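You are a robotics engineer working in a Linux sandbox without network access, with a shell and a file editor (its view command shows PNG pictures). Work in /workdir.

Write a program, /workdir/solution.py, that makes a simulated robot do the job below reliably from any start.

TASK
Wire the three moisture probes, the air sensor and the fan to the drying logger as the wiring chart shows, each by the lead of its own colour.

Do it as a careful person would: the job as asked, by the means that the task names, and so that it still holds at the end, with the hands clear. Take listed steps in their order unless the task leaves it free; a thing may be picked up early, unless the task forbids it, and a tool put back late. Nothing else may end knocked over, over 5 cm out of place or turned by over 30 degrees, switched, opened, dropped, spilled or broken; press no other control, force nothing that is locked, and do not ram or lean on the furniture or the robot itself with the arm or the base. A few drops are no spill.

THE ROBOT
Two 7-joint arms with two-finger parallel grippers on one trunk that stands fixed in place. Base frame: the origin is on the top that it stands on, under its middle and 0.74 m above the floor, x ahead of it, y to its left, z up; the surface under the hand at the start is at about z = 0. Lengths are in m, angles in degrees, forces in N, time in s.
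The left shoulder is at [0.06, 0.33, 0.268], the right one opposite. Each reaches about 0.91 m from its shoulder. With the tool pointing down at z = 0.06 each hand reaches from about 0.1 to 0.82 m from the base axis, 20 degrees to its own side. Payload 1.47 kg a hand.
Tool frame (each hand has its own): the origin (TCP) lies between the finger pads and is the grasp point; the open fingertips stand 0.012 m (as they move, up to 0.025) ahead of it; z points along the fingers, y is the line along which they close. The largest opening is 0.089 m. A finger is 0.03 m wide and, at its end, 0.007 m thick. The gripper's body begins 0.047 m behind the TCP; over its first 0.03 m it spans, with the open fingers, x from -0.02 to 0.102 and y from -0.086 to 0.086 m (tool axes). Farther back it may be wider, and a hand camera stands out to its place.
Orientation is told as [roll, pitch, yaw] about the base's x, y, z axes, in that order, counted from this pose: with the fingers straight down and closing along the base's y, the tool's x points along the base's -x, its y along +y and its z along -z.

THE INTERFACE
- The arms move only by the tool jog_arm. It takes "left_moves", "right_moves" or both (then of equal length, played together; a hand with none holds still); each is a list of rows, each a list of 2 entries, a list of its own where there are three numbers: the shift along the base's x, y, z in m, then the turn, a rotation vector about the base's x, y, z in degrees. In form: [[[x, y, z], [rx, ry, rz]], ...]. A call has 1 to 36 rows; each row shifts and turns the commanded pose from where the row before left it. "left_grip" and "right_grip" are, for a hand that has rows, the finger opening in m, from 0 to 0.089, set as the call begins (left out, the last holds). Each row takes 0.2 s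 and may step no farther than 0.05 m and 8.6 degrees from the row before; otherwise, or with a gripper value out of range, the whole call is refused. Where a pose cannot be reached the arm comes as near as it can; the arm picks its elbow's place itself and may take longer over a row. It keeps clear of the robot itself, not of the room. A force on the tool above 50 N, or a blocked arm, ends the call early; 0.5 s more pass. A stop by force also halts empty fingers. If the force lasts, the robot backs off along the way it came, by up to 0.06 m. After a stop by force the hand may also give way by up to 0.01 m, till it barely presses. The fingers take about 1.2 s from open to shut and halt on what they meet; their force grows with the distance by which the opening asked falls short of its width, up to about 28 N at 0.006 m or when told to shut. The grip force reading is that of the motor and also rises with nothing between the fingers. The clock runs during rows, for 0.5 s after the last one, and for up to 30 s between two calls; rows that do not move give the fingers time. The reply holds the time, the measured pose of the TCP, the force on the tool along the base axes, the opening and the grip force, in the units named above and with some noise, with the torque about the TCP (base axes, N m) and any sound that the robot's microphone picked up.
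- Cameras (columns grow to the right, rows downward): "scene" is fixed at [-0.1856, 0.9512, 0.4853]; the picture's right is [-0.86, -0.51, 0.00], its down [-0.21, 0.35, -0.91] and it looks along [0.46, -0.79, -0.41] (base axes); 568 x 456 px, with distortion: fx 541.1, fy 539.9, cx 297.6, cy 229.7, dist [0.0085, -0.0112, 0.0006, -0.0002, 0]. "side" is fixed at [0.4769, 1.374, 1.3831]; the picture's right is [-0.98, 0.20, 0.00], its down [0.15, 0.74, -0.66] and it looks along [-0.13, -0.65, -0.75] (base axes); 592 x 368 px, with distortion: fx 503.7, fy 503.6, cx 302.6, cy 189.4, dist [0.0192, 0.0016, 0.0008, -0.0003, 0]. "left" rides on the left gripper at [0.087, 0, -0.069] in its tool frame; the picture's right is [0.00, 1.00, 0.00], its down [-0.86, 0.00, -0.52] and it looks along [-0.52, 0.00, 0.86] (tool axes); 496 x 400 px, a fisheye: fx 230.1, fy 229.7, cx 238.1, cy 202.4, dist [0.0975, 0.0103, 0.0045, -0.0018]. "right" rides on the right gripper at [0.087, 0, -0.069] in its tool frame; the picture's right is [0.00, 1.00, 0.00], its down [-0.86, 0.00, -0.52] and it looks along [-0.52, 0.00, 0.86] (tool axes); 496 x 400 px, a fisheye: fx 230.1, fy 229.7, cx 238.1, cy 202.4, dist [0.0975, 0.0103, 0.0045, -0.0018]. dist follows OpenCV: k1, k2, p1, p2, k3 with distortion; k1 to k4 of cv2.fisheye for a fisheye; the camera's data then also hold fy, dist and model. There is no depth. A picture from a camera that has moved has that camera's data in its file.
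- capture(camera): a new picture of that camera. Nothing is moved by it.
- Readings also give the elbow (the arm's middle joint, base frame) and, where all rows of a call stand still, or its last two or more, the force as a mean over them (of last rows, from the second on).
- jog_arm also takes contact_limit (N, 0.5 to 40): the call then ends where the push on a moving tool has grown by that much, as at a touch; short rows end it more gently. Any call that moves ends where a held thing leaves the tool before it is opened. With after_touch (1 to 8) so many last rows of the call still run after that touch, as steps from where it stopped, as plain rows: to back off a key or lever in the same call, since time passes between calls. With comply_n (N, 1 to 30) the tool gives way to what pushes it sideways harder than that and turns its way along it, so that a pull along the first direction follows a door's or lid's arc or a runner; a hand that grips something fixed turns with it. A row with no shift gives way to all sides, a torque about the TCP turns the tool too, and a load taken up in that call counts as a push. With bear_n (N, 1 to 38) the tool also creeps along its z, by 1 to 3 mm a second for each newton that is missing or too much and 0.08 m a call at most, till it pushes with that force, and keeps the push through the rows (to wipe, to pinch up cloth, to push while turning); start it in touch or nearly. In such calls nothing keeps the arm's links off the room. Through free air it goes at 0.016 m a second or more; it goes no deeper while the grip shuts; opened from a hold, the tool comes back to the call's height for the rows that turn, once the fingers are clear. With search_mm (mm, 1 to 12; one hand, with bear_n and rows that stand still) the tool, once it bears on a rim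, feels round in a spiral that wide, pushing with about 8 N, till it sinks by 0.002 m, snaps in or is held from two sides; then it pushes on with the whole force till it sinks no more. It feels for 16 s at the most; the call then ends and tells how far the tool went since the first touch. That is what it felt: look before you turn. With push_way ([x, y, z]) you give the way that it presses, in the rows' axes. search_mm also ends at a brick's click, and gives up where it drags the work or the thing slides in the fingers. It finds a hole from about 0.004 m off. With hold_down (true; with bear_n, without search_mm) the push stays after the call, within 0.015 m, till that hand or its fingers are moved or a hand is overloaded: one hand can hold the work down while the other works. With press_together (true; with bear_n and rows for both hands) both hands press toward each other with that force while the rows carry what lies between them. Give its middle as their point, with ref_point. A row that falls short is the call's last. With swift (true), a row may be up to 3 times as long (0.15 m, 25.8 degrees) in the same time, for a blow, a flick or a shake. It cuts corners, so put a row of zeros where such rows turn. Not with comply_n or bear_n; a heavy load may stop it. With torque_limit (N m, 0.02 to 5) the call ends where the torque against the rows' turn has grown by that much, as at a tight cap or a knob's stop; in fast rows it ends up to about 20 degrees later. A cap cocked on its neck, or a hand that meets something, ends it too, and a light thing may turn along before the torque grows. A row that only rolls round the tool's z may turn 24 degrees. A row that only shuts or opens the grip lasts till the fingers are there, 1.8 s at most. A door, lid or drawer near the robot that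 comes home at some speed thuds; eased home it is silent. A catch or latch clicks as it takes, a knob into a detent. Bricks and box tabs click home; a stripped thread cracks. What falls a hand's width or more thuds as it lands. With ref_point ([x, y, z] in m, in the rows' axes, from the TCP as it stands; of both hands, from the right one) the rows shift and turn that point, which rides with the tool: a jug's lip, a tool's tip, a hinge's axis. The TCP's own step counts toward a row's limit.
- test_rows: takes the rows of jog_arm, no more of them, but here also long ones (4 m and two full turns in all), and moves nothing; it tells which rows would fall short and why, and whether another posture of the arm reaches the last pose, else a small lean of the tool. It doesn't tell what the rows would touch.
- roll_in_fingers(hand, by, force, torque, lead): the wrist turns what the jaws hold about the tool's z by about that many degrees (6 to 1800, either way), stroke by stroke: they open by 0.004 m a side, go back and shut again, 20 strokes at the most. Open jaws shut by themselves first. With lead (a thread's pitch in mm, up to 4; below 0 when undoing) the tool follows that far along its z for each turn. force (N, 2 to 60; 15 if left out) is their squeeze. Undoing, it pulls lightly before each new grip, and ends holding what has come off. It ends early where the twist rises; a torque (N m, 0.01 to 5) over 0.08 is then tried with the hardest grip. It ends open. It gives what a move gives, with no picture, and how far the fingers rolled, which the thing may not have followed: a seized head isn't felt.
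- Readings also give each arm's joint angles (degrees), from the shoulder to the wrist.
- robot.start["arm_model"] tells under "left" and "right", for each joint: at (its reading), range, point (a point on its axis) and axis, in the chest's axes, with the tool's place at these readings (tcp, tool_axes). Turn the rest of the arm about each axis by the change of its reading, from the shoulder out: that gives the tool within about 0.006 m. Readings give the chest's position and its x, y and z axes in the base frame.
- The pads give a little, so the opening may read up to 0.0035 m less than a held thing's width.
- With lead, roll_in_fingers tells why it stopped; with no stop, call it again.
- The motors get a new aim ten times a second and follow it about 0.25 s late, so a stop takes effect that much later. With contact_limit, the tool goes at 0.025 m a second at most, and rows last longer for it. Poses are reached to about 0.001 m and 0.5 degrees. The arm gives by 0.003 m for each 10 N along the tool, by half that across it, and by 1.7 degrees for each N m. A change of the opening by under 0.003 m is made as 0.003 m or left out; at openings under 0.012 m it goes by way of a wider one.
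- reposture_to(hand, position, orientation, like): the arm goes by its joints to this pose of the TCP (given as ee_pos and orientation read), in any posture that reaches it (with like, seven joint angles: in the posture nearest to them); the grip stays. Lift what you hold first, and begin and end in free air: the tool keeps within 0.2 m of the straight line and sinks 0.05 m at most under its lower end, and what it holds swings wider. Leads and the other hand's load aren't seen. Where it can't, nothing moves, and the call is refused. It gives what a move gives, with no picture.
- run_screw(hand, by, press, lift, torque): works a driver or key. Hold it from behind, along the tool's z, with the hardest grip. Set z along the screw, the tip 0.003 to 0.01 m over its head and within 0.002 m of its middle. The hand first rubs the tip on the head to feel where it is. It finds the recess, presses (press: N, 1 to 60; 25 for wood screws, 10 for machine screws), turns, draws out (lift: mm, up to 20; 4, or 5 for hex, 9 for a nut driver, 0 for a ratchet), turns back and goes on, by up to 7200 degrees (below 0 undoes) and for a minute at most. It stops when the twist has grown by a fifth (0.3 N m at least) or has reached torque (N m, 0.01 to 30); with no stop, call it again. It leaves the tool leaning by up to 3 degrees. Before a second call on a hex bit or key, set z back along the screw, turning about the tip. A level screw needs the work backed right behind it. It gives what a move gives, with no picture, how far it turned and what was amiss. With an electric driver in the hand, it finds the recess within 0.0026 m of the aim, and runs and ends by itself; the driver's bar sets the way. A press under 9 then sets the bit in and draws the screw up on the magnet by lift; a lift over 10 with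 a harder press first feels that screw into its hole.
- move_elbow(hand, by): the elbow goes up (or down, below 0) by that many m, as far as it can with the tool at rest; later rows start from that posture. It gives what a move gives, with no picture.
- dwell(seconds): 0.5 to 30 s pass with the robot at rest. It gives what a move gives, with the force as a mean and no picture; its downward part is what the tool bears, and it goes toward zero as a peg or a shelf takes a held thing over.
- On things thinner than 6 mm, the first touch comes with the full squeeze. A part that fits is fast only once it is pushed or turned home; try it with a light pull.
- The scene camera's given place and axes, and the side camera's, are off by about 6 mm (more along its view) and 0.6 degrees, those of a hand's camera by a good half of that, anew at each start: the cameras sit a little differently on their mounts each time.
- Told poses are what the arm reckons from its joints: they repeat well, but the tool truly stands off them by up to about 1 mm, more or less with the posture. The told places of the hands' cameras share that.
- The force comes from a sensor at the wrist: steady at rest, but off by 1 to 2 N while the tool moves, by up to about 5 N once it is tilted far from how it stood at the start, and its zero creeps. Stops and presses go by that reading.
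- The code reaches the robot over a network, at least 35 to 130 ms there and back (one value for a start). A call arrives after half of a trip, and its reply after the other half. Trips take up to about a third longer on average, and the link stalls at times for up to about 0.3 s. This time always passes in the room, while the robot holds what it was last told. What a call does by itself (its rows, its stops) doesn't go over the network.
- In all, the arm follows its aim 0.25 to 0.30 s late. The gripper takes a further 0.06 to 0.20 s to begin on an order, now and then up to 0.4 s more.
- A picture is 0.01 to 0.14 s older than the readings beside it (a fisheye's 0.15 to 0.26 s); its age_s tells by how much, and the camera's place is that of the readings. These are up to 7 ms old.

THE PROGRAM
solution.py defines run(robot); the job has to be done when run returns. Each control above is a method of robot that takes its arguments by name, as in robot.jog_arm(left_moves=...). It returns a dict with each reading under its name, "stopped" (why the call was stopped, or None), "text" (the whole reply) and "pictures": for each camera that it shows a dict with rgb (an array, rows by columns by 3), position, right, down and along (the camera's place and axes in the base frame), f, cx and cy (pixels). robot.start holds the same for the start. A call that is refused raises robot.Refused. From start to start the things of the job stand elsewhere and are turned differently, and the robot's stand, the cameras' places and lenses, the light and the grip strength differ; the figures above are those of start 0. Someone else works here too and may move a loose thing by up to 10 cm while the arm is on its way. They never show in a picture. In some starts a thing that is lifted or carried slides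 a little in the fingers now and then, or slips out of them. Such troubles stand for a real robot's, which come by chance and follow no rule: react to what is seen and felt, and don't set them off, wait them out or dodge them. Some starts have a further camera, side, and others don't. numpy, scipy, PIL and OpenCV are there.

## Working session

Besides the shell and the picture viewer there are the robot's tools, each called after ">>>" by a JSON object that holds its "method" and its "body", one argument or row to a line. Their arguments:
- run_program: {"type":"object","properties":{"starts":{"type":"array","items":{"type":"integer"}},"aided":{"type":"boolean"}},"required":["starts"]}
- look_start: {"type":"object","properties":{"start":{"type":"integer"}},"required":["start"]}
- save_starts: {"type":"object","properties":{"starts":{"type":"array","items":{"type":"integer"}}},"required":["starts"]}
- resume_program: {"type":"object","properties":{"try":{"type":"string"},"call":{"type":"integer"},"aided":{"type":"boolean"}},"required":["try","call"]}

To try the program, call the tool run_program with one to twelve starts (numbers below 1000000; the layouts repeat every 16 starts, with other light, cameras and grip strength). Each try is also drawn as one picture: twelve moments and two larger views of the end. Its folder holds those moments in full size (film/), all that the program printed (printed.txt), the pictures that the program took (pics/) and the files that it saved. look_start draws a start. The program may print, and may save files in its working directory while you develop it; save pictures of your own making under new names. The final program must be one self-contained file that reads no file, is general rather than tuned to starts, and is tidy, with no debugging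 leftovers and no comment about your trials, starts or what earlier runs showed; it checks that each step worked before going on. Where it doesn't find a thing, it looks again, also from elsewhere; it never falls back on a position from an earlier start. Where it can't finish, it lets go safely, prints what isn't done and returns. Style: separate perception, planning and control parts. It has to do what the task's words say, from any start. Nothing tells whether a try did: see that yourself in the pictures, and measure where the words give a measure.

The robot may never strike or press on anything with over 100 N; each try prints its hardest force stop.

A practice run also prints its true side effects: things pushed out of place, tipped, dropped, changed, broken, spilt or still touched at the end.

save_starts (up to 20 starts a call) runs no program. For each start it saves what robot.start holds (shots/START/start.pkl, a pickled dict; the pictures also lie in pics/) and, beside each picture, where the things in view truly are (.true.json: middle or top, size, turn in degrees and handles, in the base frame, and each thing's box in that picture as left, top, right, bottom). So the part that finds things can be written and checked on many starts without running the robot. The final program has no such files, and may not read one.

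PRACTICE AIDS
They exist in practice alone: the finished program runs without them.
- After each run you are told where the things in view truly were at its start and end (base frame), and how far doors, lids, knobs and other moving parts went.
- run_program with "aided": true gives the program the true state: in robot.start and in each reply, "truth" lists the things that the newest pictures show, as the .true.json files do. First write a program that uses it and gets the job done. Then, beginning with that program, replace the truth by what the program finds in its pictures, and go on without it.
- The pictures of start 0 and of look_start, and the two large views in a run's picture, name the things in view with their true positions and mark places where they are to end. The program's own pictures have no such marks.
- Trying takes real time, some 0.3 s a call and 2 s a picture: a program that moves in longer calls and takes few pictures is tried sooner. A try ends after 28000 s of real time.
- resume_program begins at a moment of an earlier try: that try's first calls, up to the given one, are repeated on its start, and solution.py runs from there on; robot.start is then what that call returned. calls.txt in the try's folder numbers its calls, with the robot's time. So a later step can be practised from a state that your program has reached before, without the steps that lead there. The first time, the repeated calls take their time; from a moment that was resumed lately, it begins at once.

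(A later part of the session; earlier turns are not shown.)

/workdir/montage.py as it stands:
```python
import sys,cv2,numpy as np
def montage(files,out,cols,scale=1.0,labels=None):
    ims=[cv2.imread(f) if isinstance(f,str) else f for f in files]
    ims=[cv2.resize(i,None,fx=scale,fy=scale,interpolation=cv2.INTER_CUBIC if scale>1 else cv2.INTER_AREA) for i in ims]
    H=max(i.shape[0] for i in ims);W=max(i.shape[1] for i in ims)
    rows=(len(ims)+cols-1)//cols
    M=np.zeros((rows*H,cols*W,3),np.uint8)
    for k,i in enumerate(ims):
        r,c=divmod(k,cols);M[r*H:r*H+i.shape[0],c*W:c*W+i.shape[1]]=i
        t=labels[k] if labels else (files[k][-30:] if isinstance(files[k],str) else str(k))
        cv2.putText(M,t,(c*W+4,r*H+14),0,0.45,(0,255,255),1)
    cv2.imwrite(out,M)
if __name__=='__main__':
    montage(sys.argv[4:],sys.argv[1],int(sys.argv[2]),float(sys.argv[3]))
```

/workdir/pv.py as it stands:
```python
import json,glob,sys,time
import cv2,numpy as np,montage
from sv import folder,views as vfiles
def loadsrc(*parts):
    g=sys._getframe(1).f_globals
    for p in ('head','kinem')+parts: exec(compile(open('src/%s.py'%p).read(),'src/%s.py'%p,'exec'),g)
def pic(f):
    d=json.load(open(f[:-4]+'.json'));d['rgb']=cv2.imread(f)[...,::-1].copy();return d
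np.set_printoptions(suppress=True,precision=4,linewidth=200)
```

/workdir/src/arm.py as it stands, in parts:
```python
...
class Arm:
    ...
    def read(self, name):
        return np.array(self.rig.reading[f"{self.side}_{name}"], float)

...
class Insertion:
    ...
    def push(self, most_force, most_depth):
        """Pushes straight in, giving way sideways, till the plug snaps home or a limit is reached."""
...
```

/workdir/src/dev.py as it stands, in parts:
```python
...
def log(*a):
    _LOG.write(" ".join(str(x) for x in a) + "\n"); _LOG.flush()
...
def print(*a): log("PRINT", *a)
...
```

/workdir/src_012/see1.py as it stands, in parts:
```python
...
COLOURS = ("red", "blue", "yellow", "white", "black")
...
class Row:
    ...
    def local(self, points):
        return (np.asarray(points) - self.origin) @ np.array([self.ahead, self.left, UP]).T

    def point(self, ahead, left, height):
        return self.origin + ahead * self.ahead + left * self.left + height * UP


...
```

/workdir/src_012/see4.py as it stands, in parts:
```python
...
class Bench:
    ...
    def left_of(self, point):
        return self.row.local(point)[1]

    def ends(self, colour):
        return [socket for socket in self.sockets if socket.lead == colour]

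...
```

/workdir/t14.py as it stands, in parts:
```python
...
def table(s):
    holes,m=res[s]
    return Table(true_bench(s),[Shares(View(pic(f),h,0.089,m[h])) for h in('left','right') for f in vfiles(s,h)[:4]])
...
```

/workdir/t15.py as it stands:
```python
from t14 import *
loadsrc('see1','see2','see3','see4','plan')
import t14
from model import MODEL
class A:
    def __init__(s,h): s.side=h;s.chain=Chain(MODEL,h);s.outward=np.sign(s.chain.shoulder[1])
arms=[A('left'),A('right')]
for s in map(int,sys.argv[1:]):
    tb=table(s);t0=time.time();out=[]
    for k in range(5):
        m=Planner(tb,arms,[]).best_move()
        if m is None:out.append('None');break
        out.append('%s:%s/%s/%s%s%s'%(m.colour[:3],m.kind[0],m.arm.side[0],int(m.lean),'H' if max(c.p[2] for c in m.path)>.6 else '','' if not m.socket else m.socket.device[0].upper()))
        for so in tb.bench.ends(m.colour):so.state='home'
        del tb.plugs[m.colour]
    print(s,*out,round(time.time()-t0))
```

```bash
cd /workdir && cat t14.py | head -60; cat > t19.py <<'E'
import sys;sys.argv=sys.argv[:1]
from t15 import *
import itertools
for s in range(16):
    tb=table(s);b=tb.bench
    rel=lambda p:b.left_of(p)-b.middle
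    P={c:sorted((round(rel(p.centre),2),round(b.row.local(p.centre)[0],2)) for p in tb.plugs[c][:2]) for c in COLOURS}
    span={c:sorted(rel(so.mouth) for so in b.ends(c)) for c in COLOURS}
    best=None
    for o in itertools.permutations(COLOURS):
        n=[sum(any(span[e][0]-.03<p[0]<span[e][1]+.03 for e in o[:k]) for p in P[c]) for k,c in enumerate(o)]
        cost=sum([0,1,4][x] for x in n)
        if best is None or cost<best[0]:best=(cost,[c[:3]+str(x) for c,x in zip(o,n)])
    print(s,round(b.row.point(0,b.middle,0)[1],1),' '.join(c[:3]+str([(float(a),float(x)) for a,x in P[c]]).replace(' ','') for c in ('blue','white','red','black','yellow')),best)
E
python3 t19.py
```

```text
from pv import *
loadsrc('see1','see2','see3','see4')
import pickle
from t11 import truth
res=pickle.load(open('tmp/holes.pkl','rb'))
REL=dict(red=[.38,.044],blue=[.285,.088],yellow=[.19,0],white=[-.2,-.044],black=[-.32,-.088])
YC={s:y for y,ss in {0:(1,4,6,8,12,15),.2:(0,7,9,10,13),-.1:(3,),-.2:(11,),-.3:(2,5,14)}.items() for s in ss}
def true_bench(s):
    so=[Socket(np.array([.4,YC[s]+y,.045]),c if k==0 else 'logger',None,c) for c,ys in REL.items() for k,y in enumerate(ys)]
    return Bench(Row(np.array([.4,0,0.]),0.),so,[np.array([.06,.33,.268]),np.array([.06,-.33,.268])])
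def table(s):
    holes,m=res[s]
    return Table(true_bench(s),[Shares(View(pic(f),h,0.089,m[h])) for h in('left','right') for f in vfiles(s,h)[:4]])
if __name__=='__main__':
  E={};Fa={};t0=time.time();ims=[]
  for s in range(16):
    holes,m=res[s]
    A=[View(pic(f),h,0.089,m[h]) for h in('left','right') for f in vfiles(s,h)[4:]]
    so=name_sockets(A,fit_row(holes)[0],holes)
    line='%d %s'%(s,''.join(k.device[0] if k.device!='black' else 'k' for k in so))
    tb=table(s);T=truth(s);found=set()
    for c,ps in tb.plugs.items():
        for p in ps:
            d=[(np.linalg.norm(np.array(t['centre'])-(0 if c=='black' else 0.01)*heading(t['yaw']+90)-p.centre),i) for i,t in enumerate(T) if t['name'].startswith(c)]
            dist,i=min(d);t=T[i]
            if dist>0.01 or abs(wrap(p.yaw-t['yaw']-90))>20:line+=' F:%s%s%.2f'%(c,p.centre[:2].round(2),p.score);continue
            found.add(i);E.setdefault(c,[]).append(p.score)
            if p.clutter:line+=' c%d:%s'%(p.clutter,c)
    line+=''.join(' MISS:%s%s'%(t['name'][:5],t['centre'][:2]) for i,t in enumerate(T) if i not in found)
    print(line,[len(tb.cable_spots(c)) for c in COLOURS])
    if s in(0,4,7,13):ims.append((np.clip(tb.layers@np.array([[0,0,1],[1,.3,0],[0,1,1],[1,1,1],[1,0,1],[.1,.35,.1]]),0,1)*255).astype(np.uint8)[::-1,::-1].copy())
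  print({c:np.sort(e)[:3].round(2).tolist() for c,e in E.items()},time.time()-t0)
  montage.montage(ims,'tmp/m.png',2,1.2,['']*4)
0 0.2 blu[(0.27,-0.14),(0.4,-0.15)] whi[(0.11,-0.08),(0.23,-0.09)] red[(-0.06,-0.1),(0.06,-0.09)] bla[(-0.21,-0.16),(-0.08,-0.16)] yel[(-0.39,0.03)] (4, ['bla0', 'whi0', 'blu0', 'red2', 'yel0'])
1 0.0 blu[(0.33,-0.07),(0.45,-0.05)] whi[(0.12,-0.14),(0.24,-0.11)] red[(-0.15,-0.07),(-0.03,-0.06)] bla[(-0.22,-0.13),(-0.1,-0.1)] yel[(-0.42,-0.09),(-0.29,-0.07)] (4, ['blu0', 'red0', 'yel0', 'bla0', 'whi2'])
2 -0.3 blu[(0.28,-0.14),(0.4,-0.16)] whi[(0.1,-0.12),(0.22,-0.13)] red[(-0.06,-0.1),(0.06,-0.1)] bla[(-0.24,-0.08),(-0.12,-0.12)] yel[(-0.41,-0.14),(-0.3,-0.07)] (5, ['blu0', 'red1', 'yel0', 'bla0', 'whi2'])
3 -0.1 blu[(0.27,-0.08),(0.39,-0.13)] whi[(0.1,-0.06),(0.22,-0.06)] red[(-0.06,-0.13),(0.06,-0.12)] bla[(-0.2,-0.12),(-0.02,-0.05)] yel[(-0.43,-0.14),(-0.3,-0.15)] (5, ['bla0', 'whi0', 'blu0', 'red2', 'yel1'])
4 0.0 blu[(0.33,-0.07),(0.45,-0.03)] whi[(0.1,-0.12),(0.23,-0.12)] red[(-0.06,-0.08),(0.07,-0.07)] bla[(-0.11,-0.08),(0.02,-0.08)] yel[(-0.29,-0.14),(-0.18,-0.08)] (6, ['red0', 'blu1', 'yel0', 'bla1', 'whi2'])
5 -0.3 blu[(0.33,-0.05),(0.45,-0.08)] whi[(0.12,-0.08),(0.24,-0.09)] red[(-0.06,-0.06),(0.06,-0.07)] bla[(-0.23,-0.13),(-0.11,-0.1)] yel[(-0.4,-0.16),(-0.27,-0.15)] (3, ['whi0', 'red1', 'blu1', 'yel0', 'bla1'])
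6 0.0 blu[(0.32,-0.09),(0.44,-0.07)] whi[(0.12,-0.06),(0.24,-0.1)] red[(-0.05,-0.11),(0.07,-0.11)] bla[(-0.13,-0.02),(-0.01,-0.06)] yel[(-0.37,-0.05),(-0.25,-0.01)] (3, ['bla0', 'whi0', 'red1', 'blu1', 'yel1'])
7 0.2 blu[(0.26,-0.2),(0.39,-0.19)] whi[(0.12,-0.11),(0.24,-0.06)] red[(-0.06,-0.1),(0.05,-0.09)] bla[(-0.17,-0.1),(-0.05,-0.09)] yel[(-0.39,-0.05),(-0.27,-0.06)] (2, ['bla0', 'whi0', 'blu0', 'red1', 'yel1'])
8 0.0 blu[(0.33,-0.07),(0.46,-0.06)] whi[(0.12,-0.08),(0.25,-0.11)] red[(-0.05,-0.07),(0.08,-0.08)] bla[(-0.17,-0.13),(-0.04,-0.16)] yel[(-0.44,-0.1),(-0.32,-0.07)] (3, ['bla0', 'whi0', 'red1', 'blu1', 'yel1'])
9 0.2 blu[(0.28,-0.22),(0.39,-0.16)] whi[(0.11,-0.08),(0.24,-0.08)] red[(-0.17,-0.09),(-0.04,-0.09)] bla[(-0.13,-0.04),(0.0,-0.05)] yel[(-0.39,-0.18),(-0.26,-0.17)] (5, ['blu0', 'red0', 'yel0', 'bla1', 'whi2'])
10 0.2 blu[(0.28,-0.16),(0.41,-0.13)] whi[(0.02,-0.08),(0.14,-0.1)] red[(-0.03,-0.09),(0.1,-0.06)] bla[(-0.17,-0.17),(-0.04,-0.19)] yel[(-0.41,-0.06),(-0.29,-0.1)] (5, ['blu0', 'red1', 'yel0', 'bla0', 'whi2'])
11 -0.2 blu[(0.33,-0.11),(0.44,-0.05)] whi[(0.12,-0.16),(0.24,-0.14)] red[(-0.05,-0.09),(0.07,-0.09)] bla[(-0.24,-0.08),(-0.12,-0.09)] yel[(-0.39,-0.21),(-0.27,-0.17)] (3, ['whi0', 'red1', 'blu1', 'yel0', 'bla1'])
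12 0.0 blu[(0.28,-0.08),(0.39,-0.12)] whi[(0.02,-0.06),(0.14,-0.04)] red[(-0.04,-0.09),(0.08,-0.09)] bla[(-0.22,-0.05),(-0.09,-0.06)] yel[(-0.41,-0.03),(-0.31,-0.09)] (5, ['blu0', 'red1', 'yel0', 'bla0', 'whi2'])
13 0.2 blu[(0.27,-0.17),(0.38,-0.23)] whi[(0.1,-0.08),(0.22,-0.06)] red[(-0.07,-0.07),(0.06,-0.07)] bla[(-0.16,-0.14),(-0.04,-0.18)] yel[(-0.41,-0.07),(-0.29,-0.11)] (5, ['blu0', 'red1', 'yel0', 'bla0', 'whi2'])
14 -0.3 blu[(0.28,-0.18),(0.41,-0.2)] whi[(0.1,-0.12),(0.22,-0.13)] red[(-0.06,-0.09),(0.06,-0.1)] bla[(-0.21,-0.14),(-0.09,-0.19)] yel[(-0.47,-0.02),(-0.35,-0.07)] (4, ['bla0', 'whi0', 'blu0', 'red2', 'yel0'])
15 0.0 blu[(0.3,-0.09),(0.42,-0.06)] whi[(0.13,-0.11),(0.26,-0.11)] red[(-0.05,-0.11),(0.08,-0.08)] bla[(-0.1,-0.03),(0.02,-0.08)] yel[(-0.46,-0.07),(-0.33,-0.06)] (3, ['bla0', 'whi0', 'red1', 'blu1', 'yel1'])
```

```bash
cd /workdir && grep -h REFUSED runs/013*/log.txt | sed -E 's/[0-9.-]+//g' | cut -c1-150 | sort | uniq -c | sort -rn | head -5; for s in 27 29 30; do echo $s; grep -E 'POKED|PUSHED|MOVE.*plug' runs/013_start$s/log.txt | awk '/MOVE/{m=$2" "$5" "$6" lean "$8;n=0;next}{n++; if(n==1)a=$0; else if(n==2 && $1=="POKED"){print m; print "  "a; print "  "$0} else if(n>2)print "  "$0}' | sed -E 's/ +/ /g; s/\(15.0, [0-9.]+\)//' | cut -c1-70 | head -48; done
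```

```text
      9    REFUSED reposture_to was refused: it found no way there; nothing moved [    ] [            ]
      4    REFUSED reposture_to was refused: it found no way there; nothing moved [   ] [              ]
      3    REFUSED reposture_to was refused: it found no way there; nothing moved [  ] [          ]
      2    REFUSED reposture_to was refused: it found no way there; nothing moved [   ] [         ]
      2    REFUSED reposture_to was refused: it found no way there; nothing moved [     ] [              ]
27
2158.6 yellow left lean 0.0
 POKED yellow False  3.8 [-15.4 -0.2 0.9]
 POKED yellow False  9.7 [-15.4 0.2 2. ]
 POKED yellow False  3.5 [-15.5 0.2 1.3]
 POKED yellow False  3.3 [-16. 1.4 2.5]
 POKED yellow False  3.6 [-15. 0.8 1.5]
 POKED yellow False  10.1 [-16.9 -0.3 0.6]
 POKED yellow False  9.9 [-16.3 1. 1.2]
 POKED yellow False  10.1 [-16.8 0.5 3.2]
 POKED yellow False  3.9 [-16. 0.3 1.3]
 POKED yellow False  3.8 [-15.2 0.6 1.2]
 POKED yellow False  3.9 [-17.2 0.3 1.7]
 POKED yellow False  10.0 [-16.2 -0. 1.8]
2622.8 yellow left lean 0.0
 POKED yellow False  11.4 [-15.4 1.3 1.7]
 POKED yellow False  11.0 [-15.4 0.4 0.8]
 POKED yellow False  5.8 [-15.5 0.9 1. ]
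 POKED yellow False  5.8 [-15.2 0.6 1.2]
 POKED yellow False  6.0 [-15. 0.3 1.8]
 POKED yellow False  11.5 [-15.4 0.5 1.7]
 POKED yellow False  11.3 [-15.7 0.6 0.4]
 POKED yellow False  11.5 [-16.6 0.6 1.3]
 POKED yellow False  6.1 [-17. -0.2 1.4]
 POKED yellow False  6.3 [-15.7 1.2 1.3]
 POKED yellow False  6.4 [-17.7 0.6 2.1]
 POKED yellow False  11.6 [-15.1 -0.1 -1.1]
29
 PUSHED black True (42.0, -0.012499999999999997) -15.1 [-33.1 0.4 4.5]
2449.7 red right lean 14.0
 POKED red False  5.8 [-15.4 -1.7 1.6]
 POKED red False  11.5 [-16.1 -1.8 0.9]
 POKED red False  5.9 [-15.3 -1.4 0.6]
 POKED red False  6.1 [-16.8 -2.2 1.8]
 POKED red False  5.7 [-15.3 -2.4 2. ]
 POKED red False  11.7 [-15.6 -0.5 0.1]
 POKED red False  5.9 [-15.7 -1. 1.1]
 POKED red False  11.6 [-15.4 -1.3 0.5]
 POKED red False  6.3 [-15.2 -1. 1. ]
 POKED red False  6.2 [-15.1 -1. 1.2]
 POKED red False  6.3 [-15.9 -1.1 0.5]
 POKED red False  11.7 [-15.1 -1.2 0.6]
2991.3 red left lean 0.0
 POKED red False  11.5 [-15.2 1.8 2.5]
 POKED red False  12.1 [-14. 1.7 3.6]
 PUSHED red False (24.0, 0.0325) 13.0 [-24.2 1.5 3. ]
 PUSHED red False (42.0, 0.008) -17.2 [-35. 0.8 1.6]
 PUSHED red False (42.0, 0.008) -17.8 [-33.3 0. -1.5]
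 PUSHED red False (42.0, 0.008) 8.4 [ 0.2 -0.4 -0.2]
30
 PUSHED black False (42.0, -0.012499999999999997) -9.5 [-9.3 0.4 7.1]
 PUSHED black True (42.0, -0.012499999999999997) -15.6 [-21.1 0.1 1.9]
1852.2 white right lean 14.0
 POKED white False  5.0 [-15.9 0.7 1.5]
 POKED white False  5.2 [-15.4 0.5 3.3]
 POKED white False  5.3 [-16.1 -0.2 3. ]
 POKED white False  5.3 [-16.5 0.3 1. ]
 POKED white False  6.1 [-15.7 0.6 1.5]
 POKED white False  5.8 [-16. -0.3 2.4]
 POKED white False  6.5 [-15.1 -0.2 1.9]
 POKED white False  12.3 [-10.4 -0.5 2.7]
 PUSHED white False (24.0, 0.0325) 32.8 [-3.1 0. 0.5]
 PUSHED white False (42.0, 0.008) 9.0 [-0.1 -0.2 -0. ]
2452.5 white right lean 14.0
 POKED white False  4.8 [-16.3 -0.1 2.2]
 POKED white False  4.8 [-15.4 0.2 1.6]
 POKED white False  12.7 [ 0.1 -0.1 -0.1]
 PUSHED white False (24.0, 0.0325) 32.8 [-13.7 1. -1.7]
 PUSHED white True (42.0, 0.008) 4.1 [-9.8 -0.2 0.3]
```

```bash
cd /workdir && grep -nE 'PROT blue|^LOOK|^SURVEY' runs/013_start28/log.txt | grep -B3 -A3 'None' | cut -c1-110 | head -12; python3 montage.py tmp/m.png 1 1.6 runs/013_start28/map1{3,4,5,6}.png
```

```text
1160:LOOK 106 left 1860.3 [0.3807 0.5012 0.24  ]
1164:LOOK 107 left 1865.8 [0.3808 0.2509 0.2401]
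1165:PROT blue blue 28.8
1167:PROT blue logger None
1172:LOOK 108 left 1878.4 [0.3805 0.0892 0.2199]
1173:PROT blue logger None
1179:SURVEY 15 1878.4 ehheehhhhh {'red': [([0.306, 0.083], 0, 0.86, 0), ([0.321, -0.04], 0, 0.67, 1)], 'blue':
1205:LOOK 109 left 1944.9 [0.3805 0.2509 0.2399]
1209:LOOK 110 left 1950.0 [0.3807 0.0009 0.2401]
```

View /workdir/tmp/m.png

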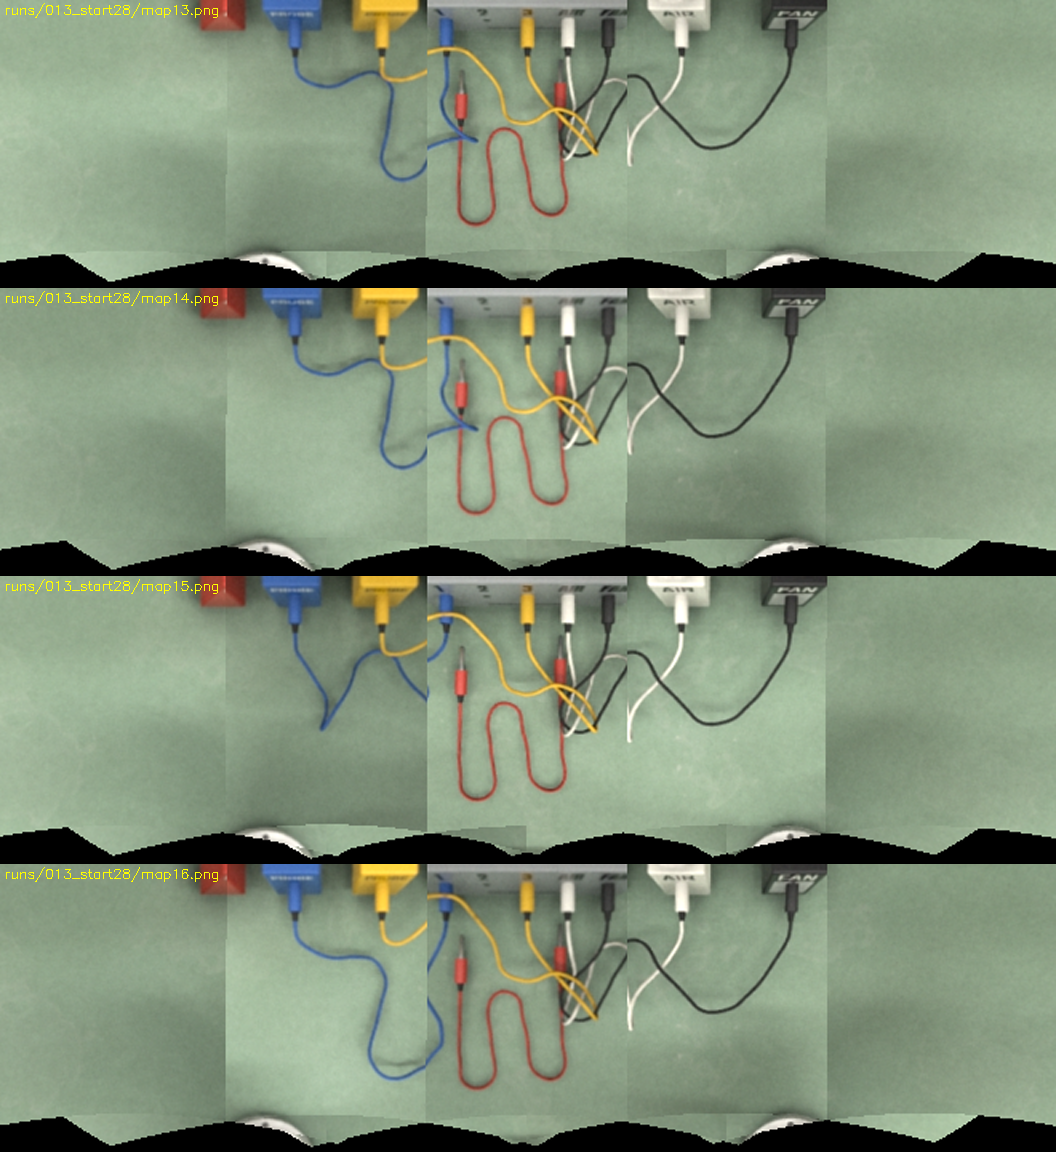

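```bash
cd /workdir && python3 - <<'E'
import re,glob,numpy as np
out={};push={}
for d in sorted(glob.glob('runs/013*')):
    L=open(d+'/log.txt').read().split('\n')
    for i,l in enumerate(L):
        if l.startswith('ENTERED'):
            j=i-2;F=[]
            while L[j].startswith('    jog'):
                F.append(float(re.search(r'F \[(\S+?),',L[j]).group(1)))
                if '4.0' in L[j] and 'contact_limit' in L[j] and 'contact_limit' in L[j-1]:
                    F0=float(re.search(r'F \[(\S+?),',L[j-1]).group(1));break
                j-=1
            out.setdefault(l.split()[1]=='black',[]).append(round(F0-min(F)))
            # depth at which the load first passes 8 N in the next push
            if l.split()[1]!='black':
                x0=float(re.search(r'\[(\S+?),',L[i-2]).group(1));d0=float(l.split()[2]);j=i+1
                while L[j].startswith('    jog'):
                    if F0-float(re.search(r'F \[(\S+?),',L[j]).group(1))>8:
                        push.setdefault(d[-2:],[]).append(round(d0+1000*(float(re.search(r'\[(\S+?),',L[j]).group(1))-x0)));break
                    j+=1
for k,v in out.items():print(k,sorted(v))
print(push)
E
grep -h PUSHED runs/013*/log.txt | awk '{print $2=="black"?"k":"j",$3,$4}' | sort | uniq -c
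```

```text
True [0, 2, 3, 4, 4, 4, 4, 5, 5, 5, 5, 5, 6, 6, 7, 7, 7, 8, 8, 9, 9, 10, 10, 11]
False [0, 0, 1, 1, 1, 1, 1, 1, 1, 1, 1, 1, 1, 1, 1, 2, 2, 2, 2, 2, 2, 2, 2, 2, 2, 2, 3, 3, 3, 3, 3, 3, 3, 3, 3, 3, 3, 3, 3, 3, 3, 3, 3, 3, 3, 3, 4, 4, 4, 4, 4, 4, 4, 4, 5, 5, 5, 5, 5, 5, 5, 5, 5, 5, 5, 5, 5, 6, 6, 7, 7, 7, 7, 7, 7, 9, 11, 13, 15]
{'19': [20, 22, 20], '20': [20, 12, 20, 20], '21': [20, 15, 21, 20, 19, 22, 22], '22': [20, 21, 20, 21, 21], '23': [20, 21, 20, 23, 22, 19, 21, 13], '25': [21, 21, 19, 13, 20, 19, 21, 19], '26': [20, 21, 19], '27': [20, 22, 19, 13, 21, 21, 21, 20], '28': [20, 21, 21, 20, 18, 20, 18, 13], '29': [21, 22, 21, 16, 18, 12, 12, 23], '30': [20, 21, 20, 22, 12, 20, 19, 19, 21], '31': [21, 15, 20, 21, 20, 14, 18, 20]}
      5 j False (24.0,
      4 j False (42.0,
     73 j True (24.0,
      3 j True (42.0,
      4 k False (24.0,
      1 k False (42.0,
     20 k True (24.0,
      4 k True (42.0,
```

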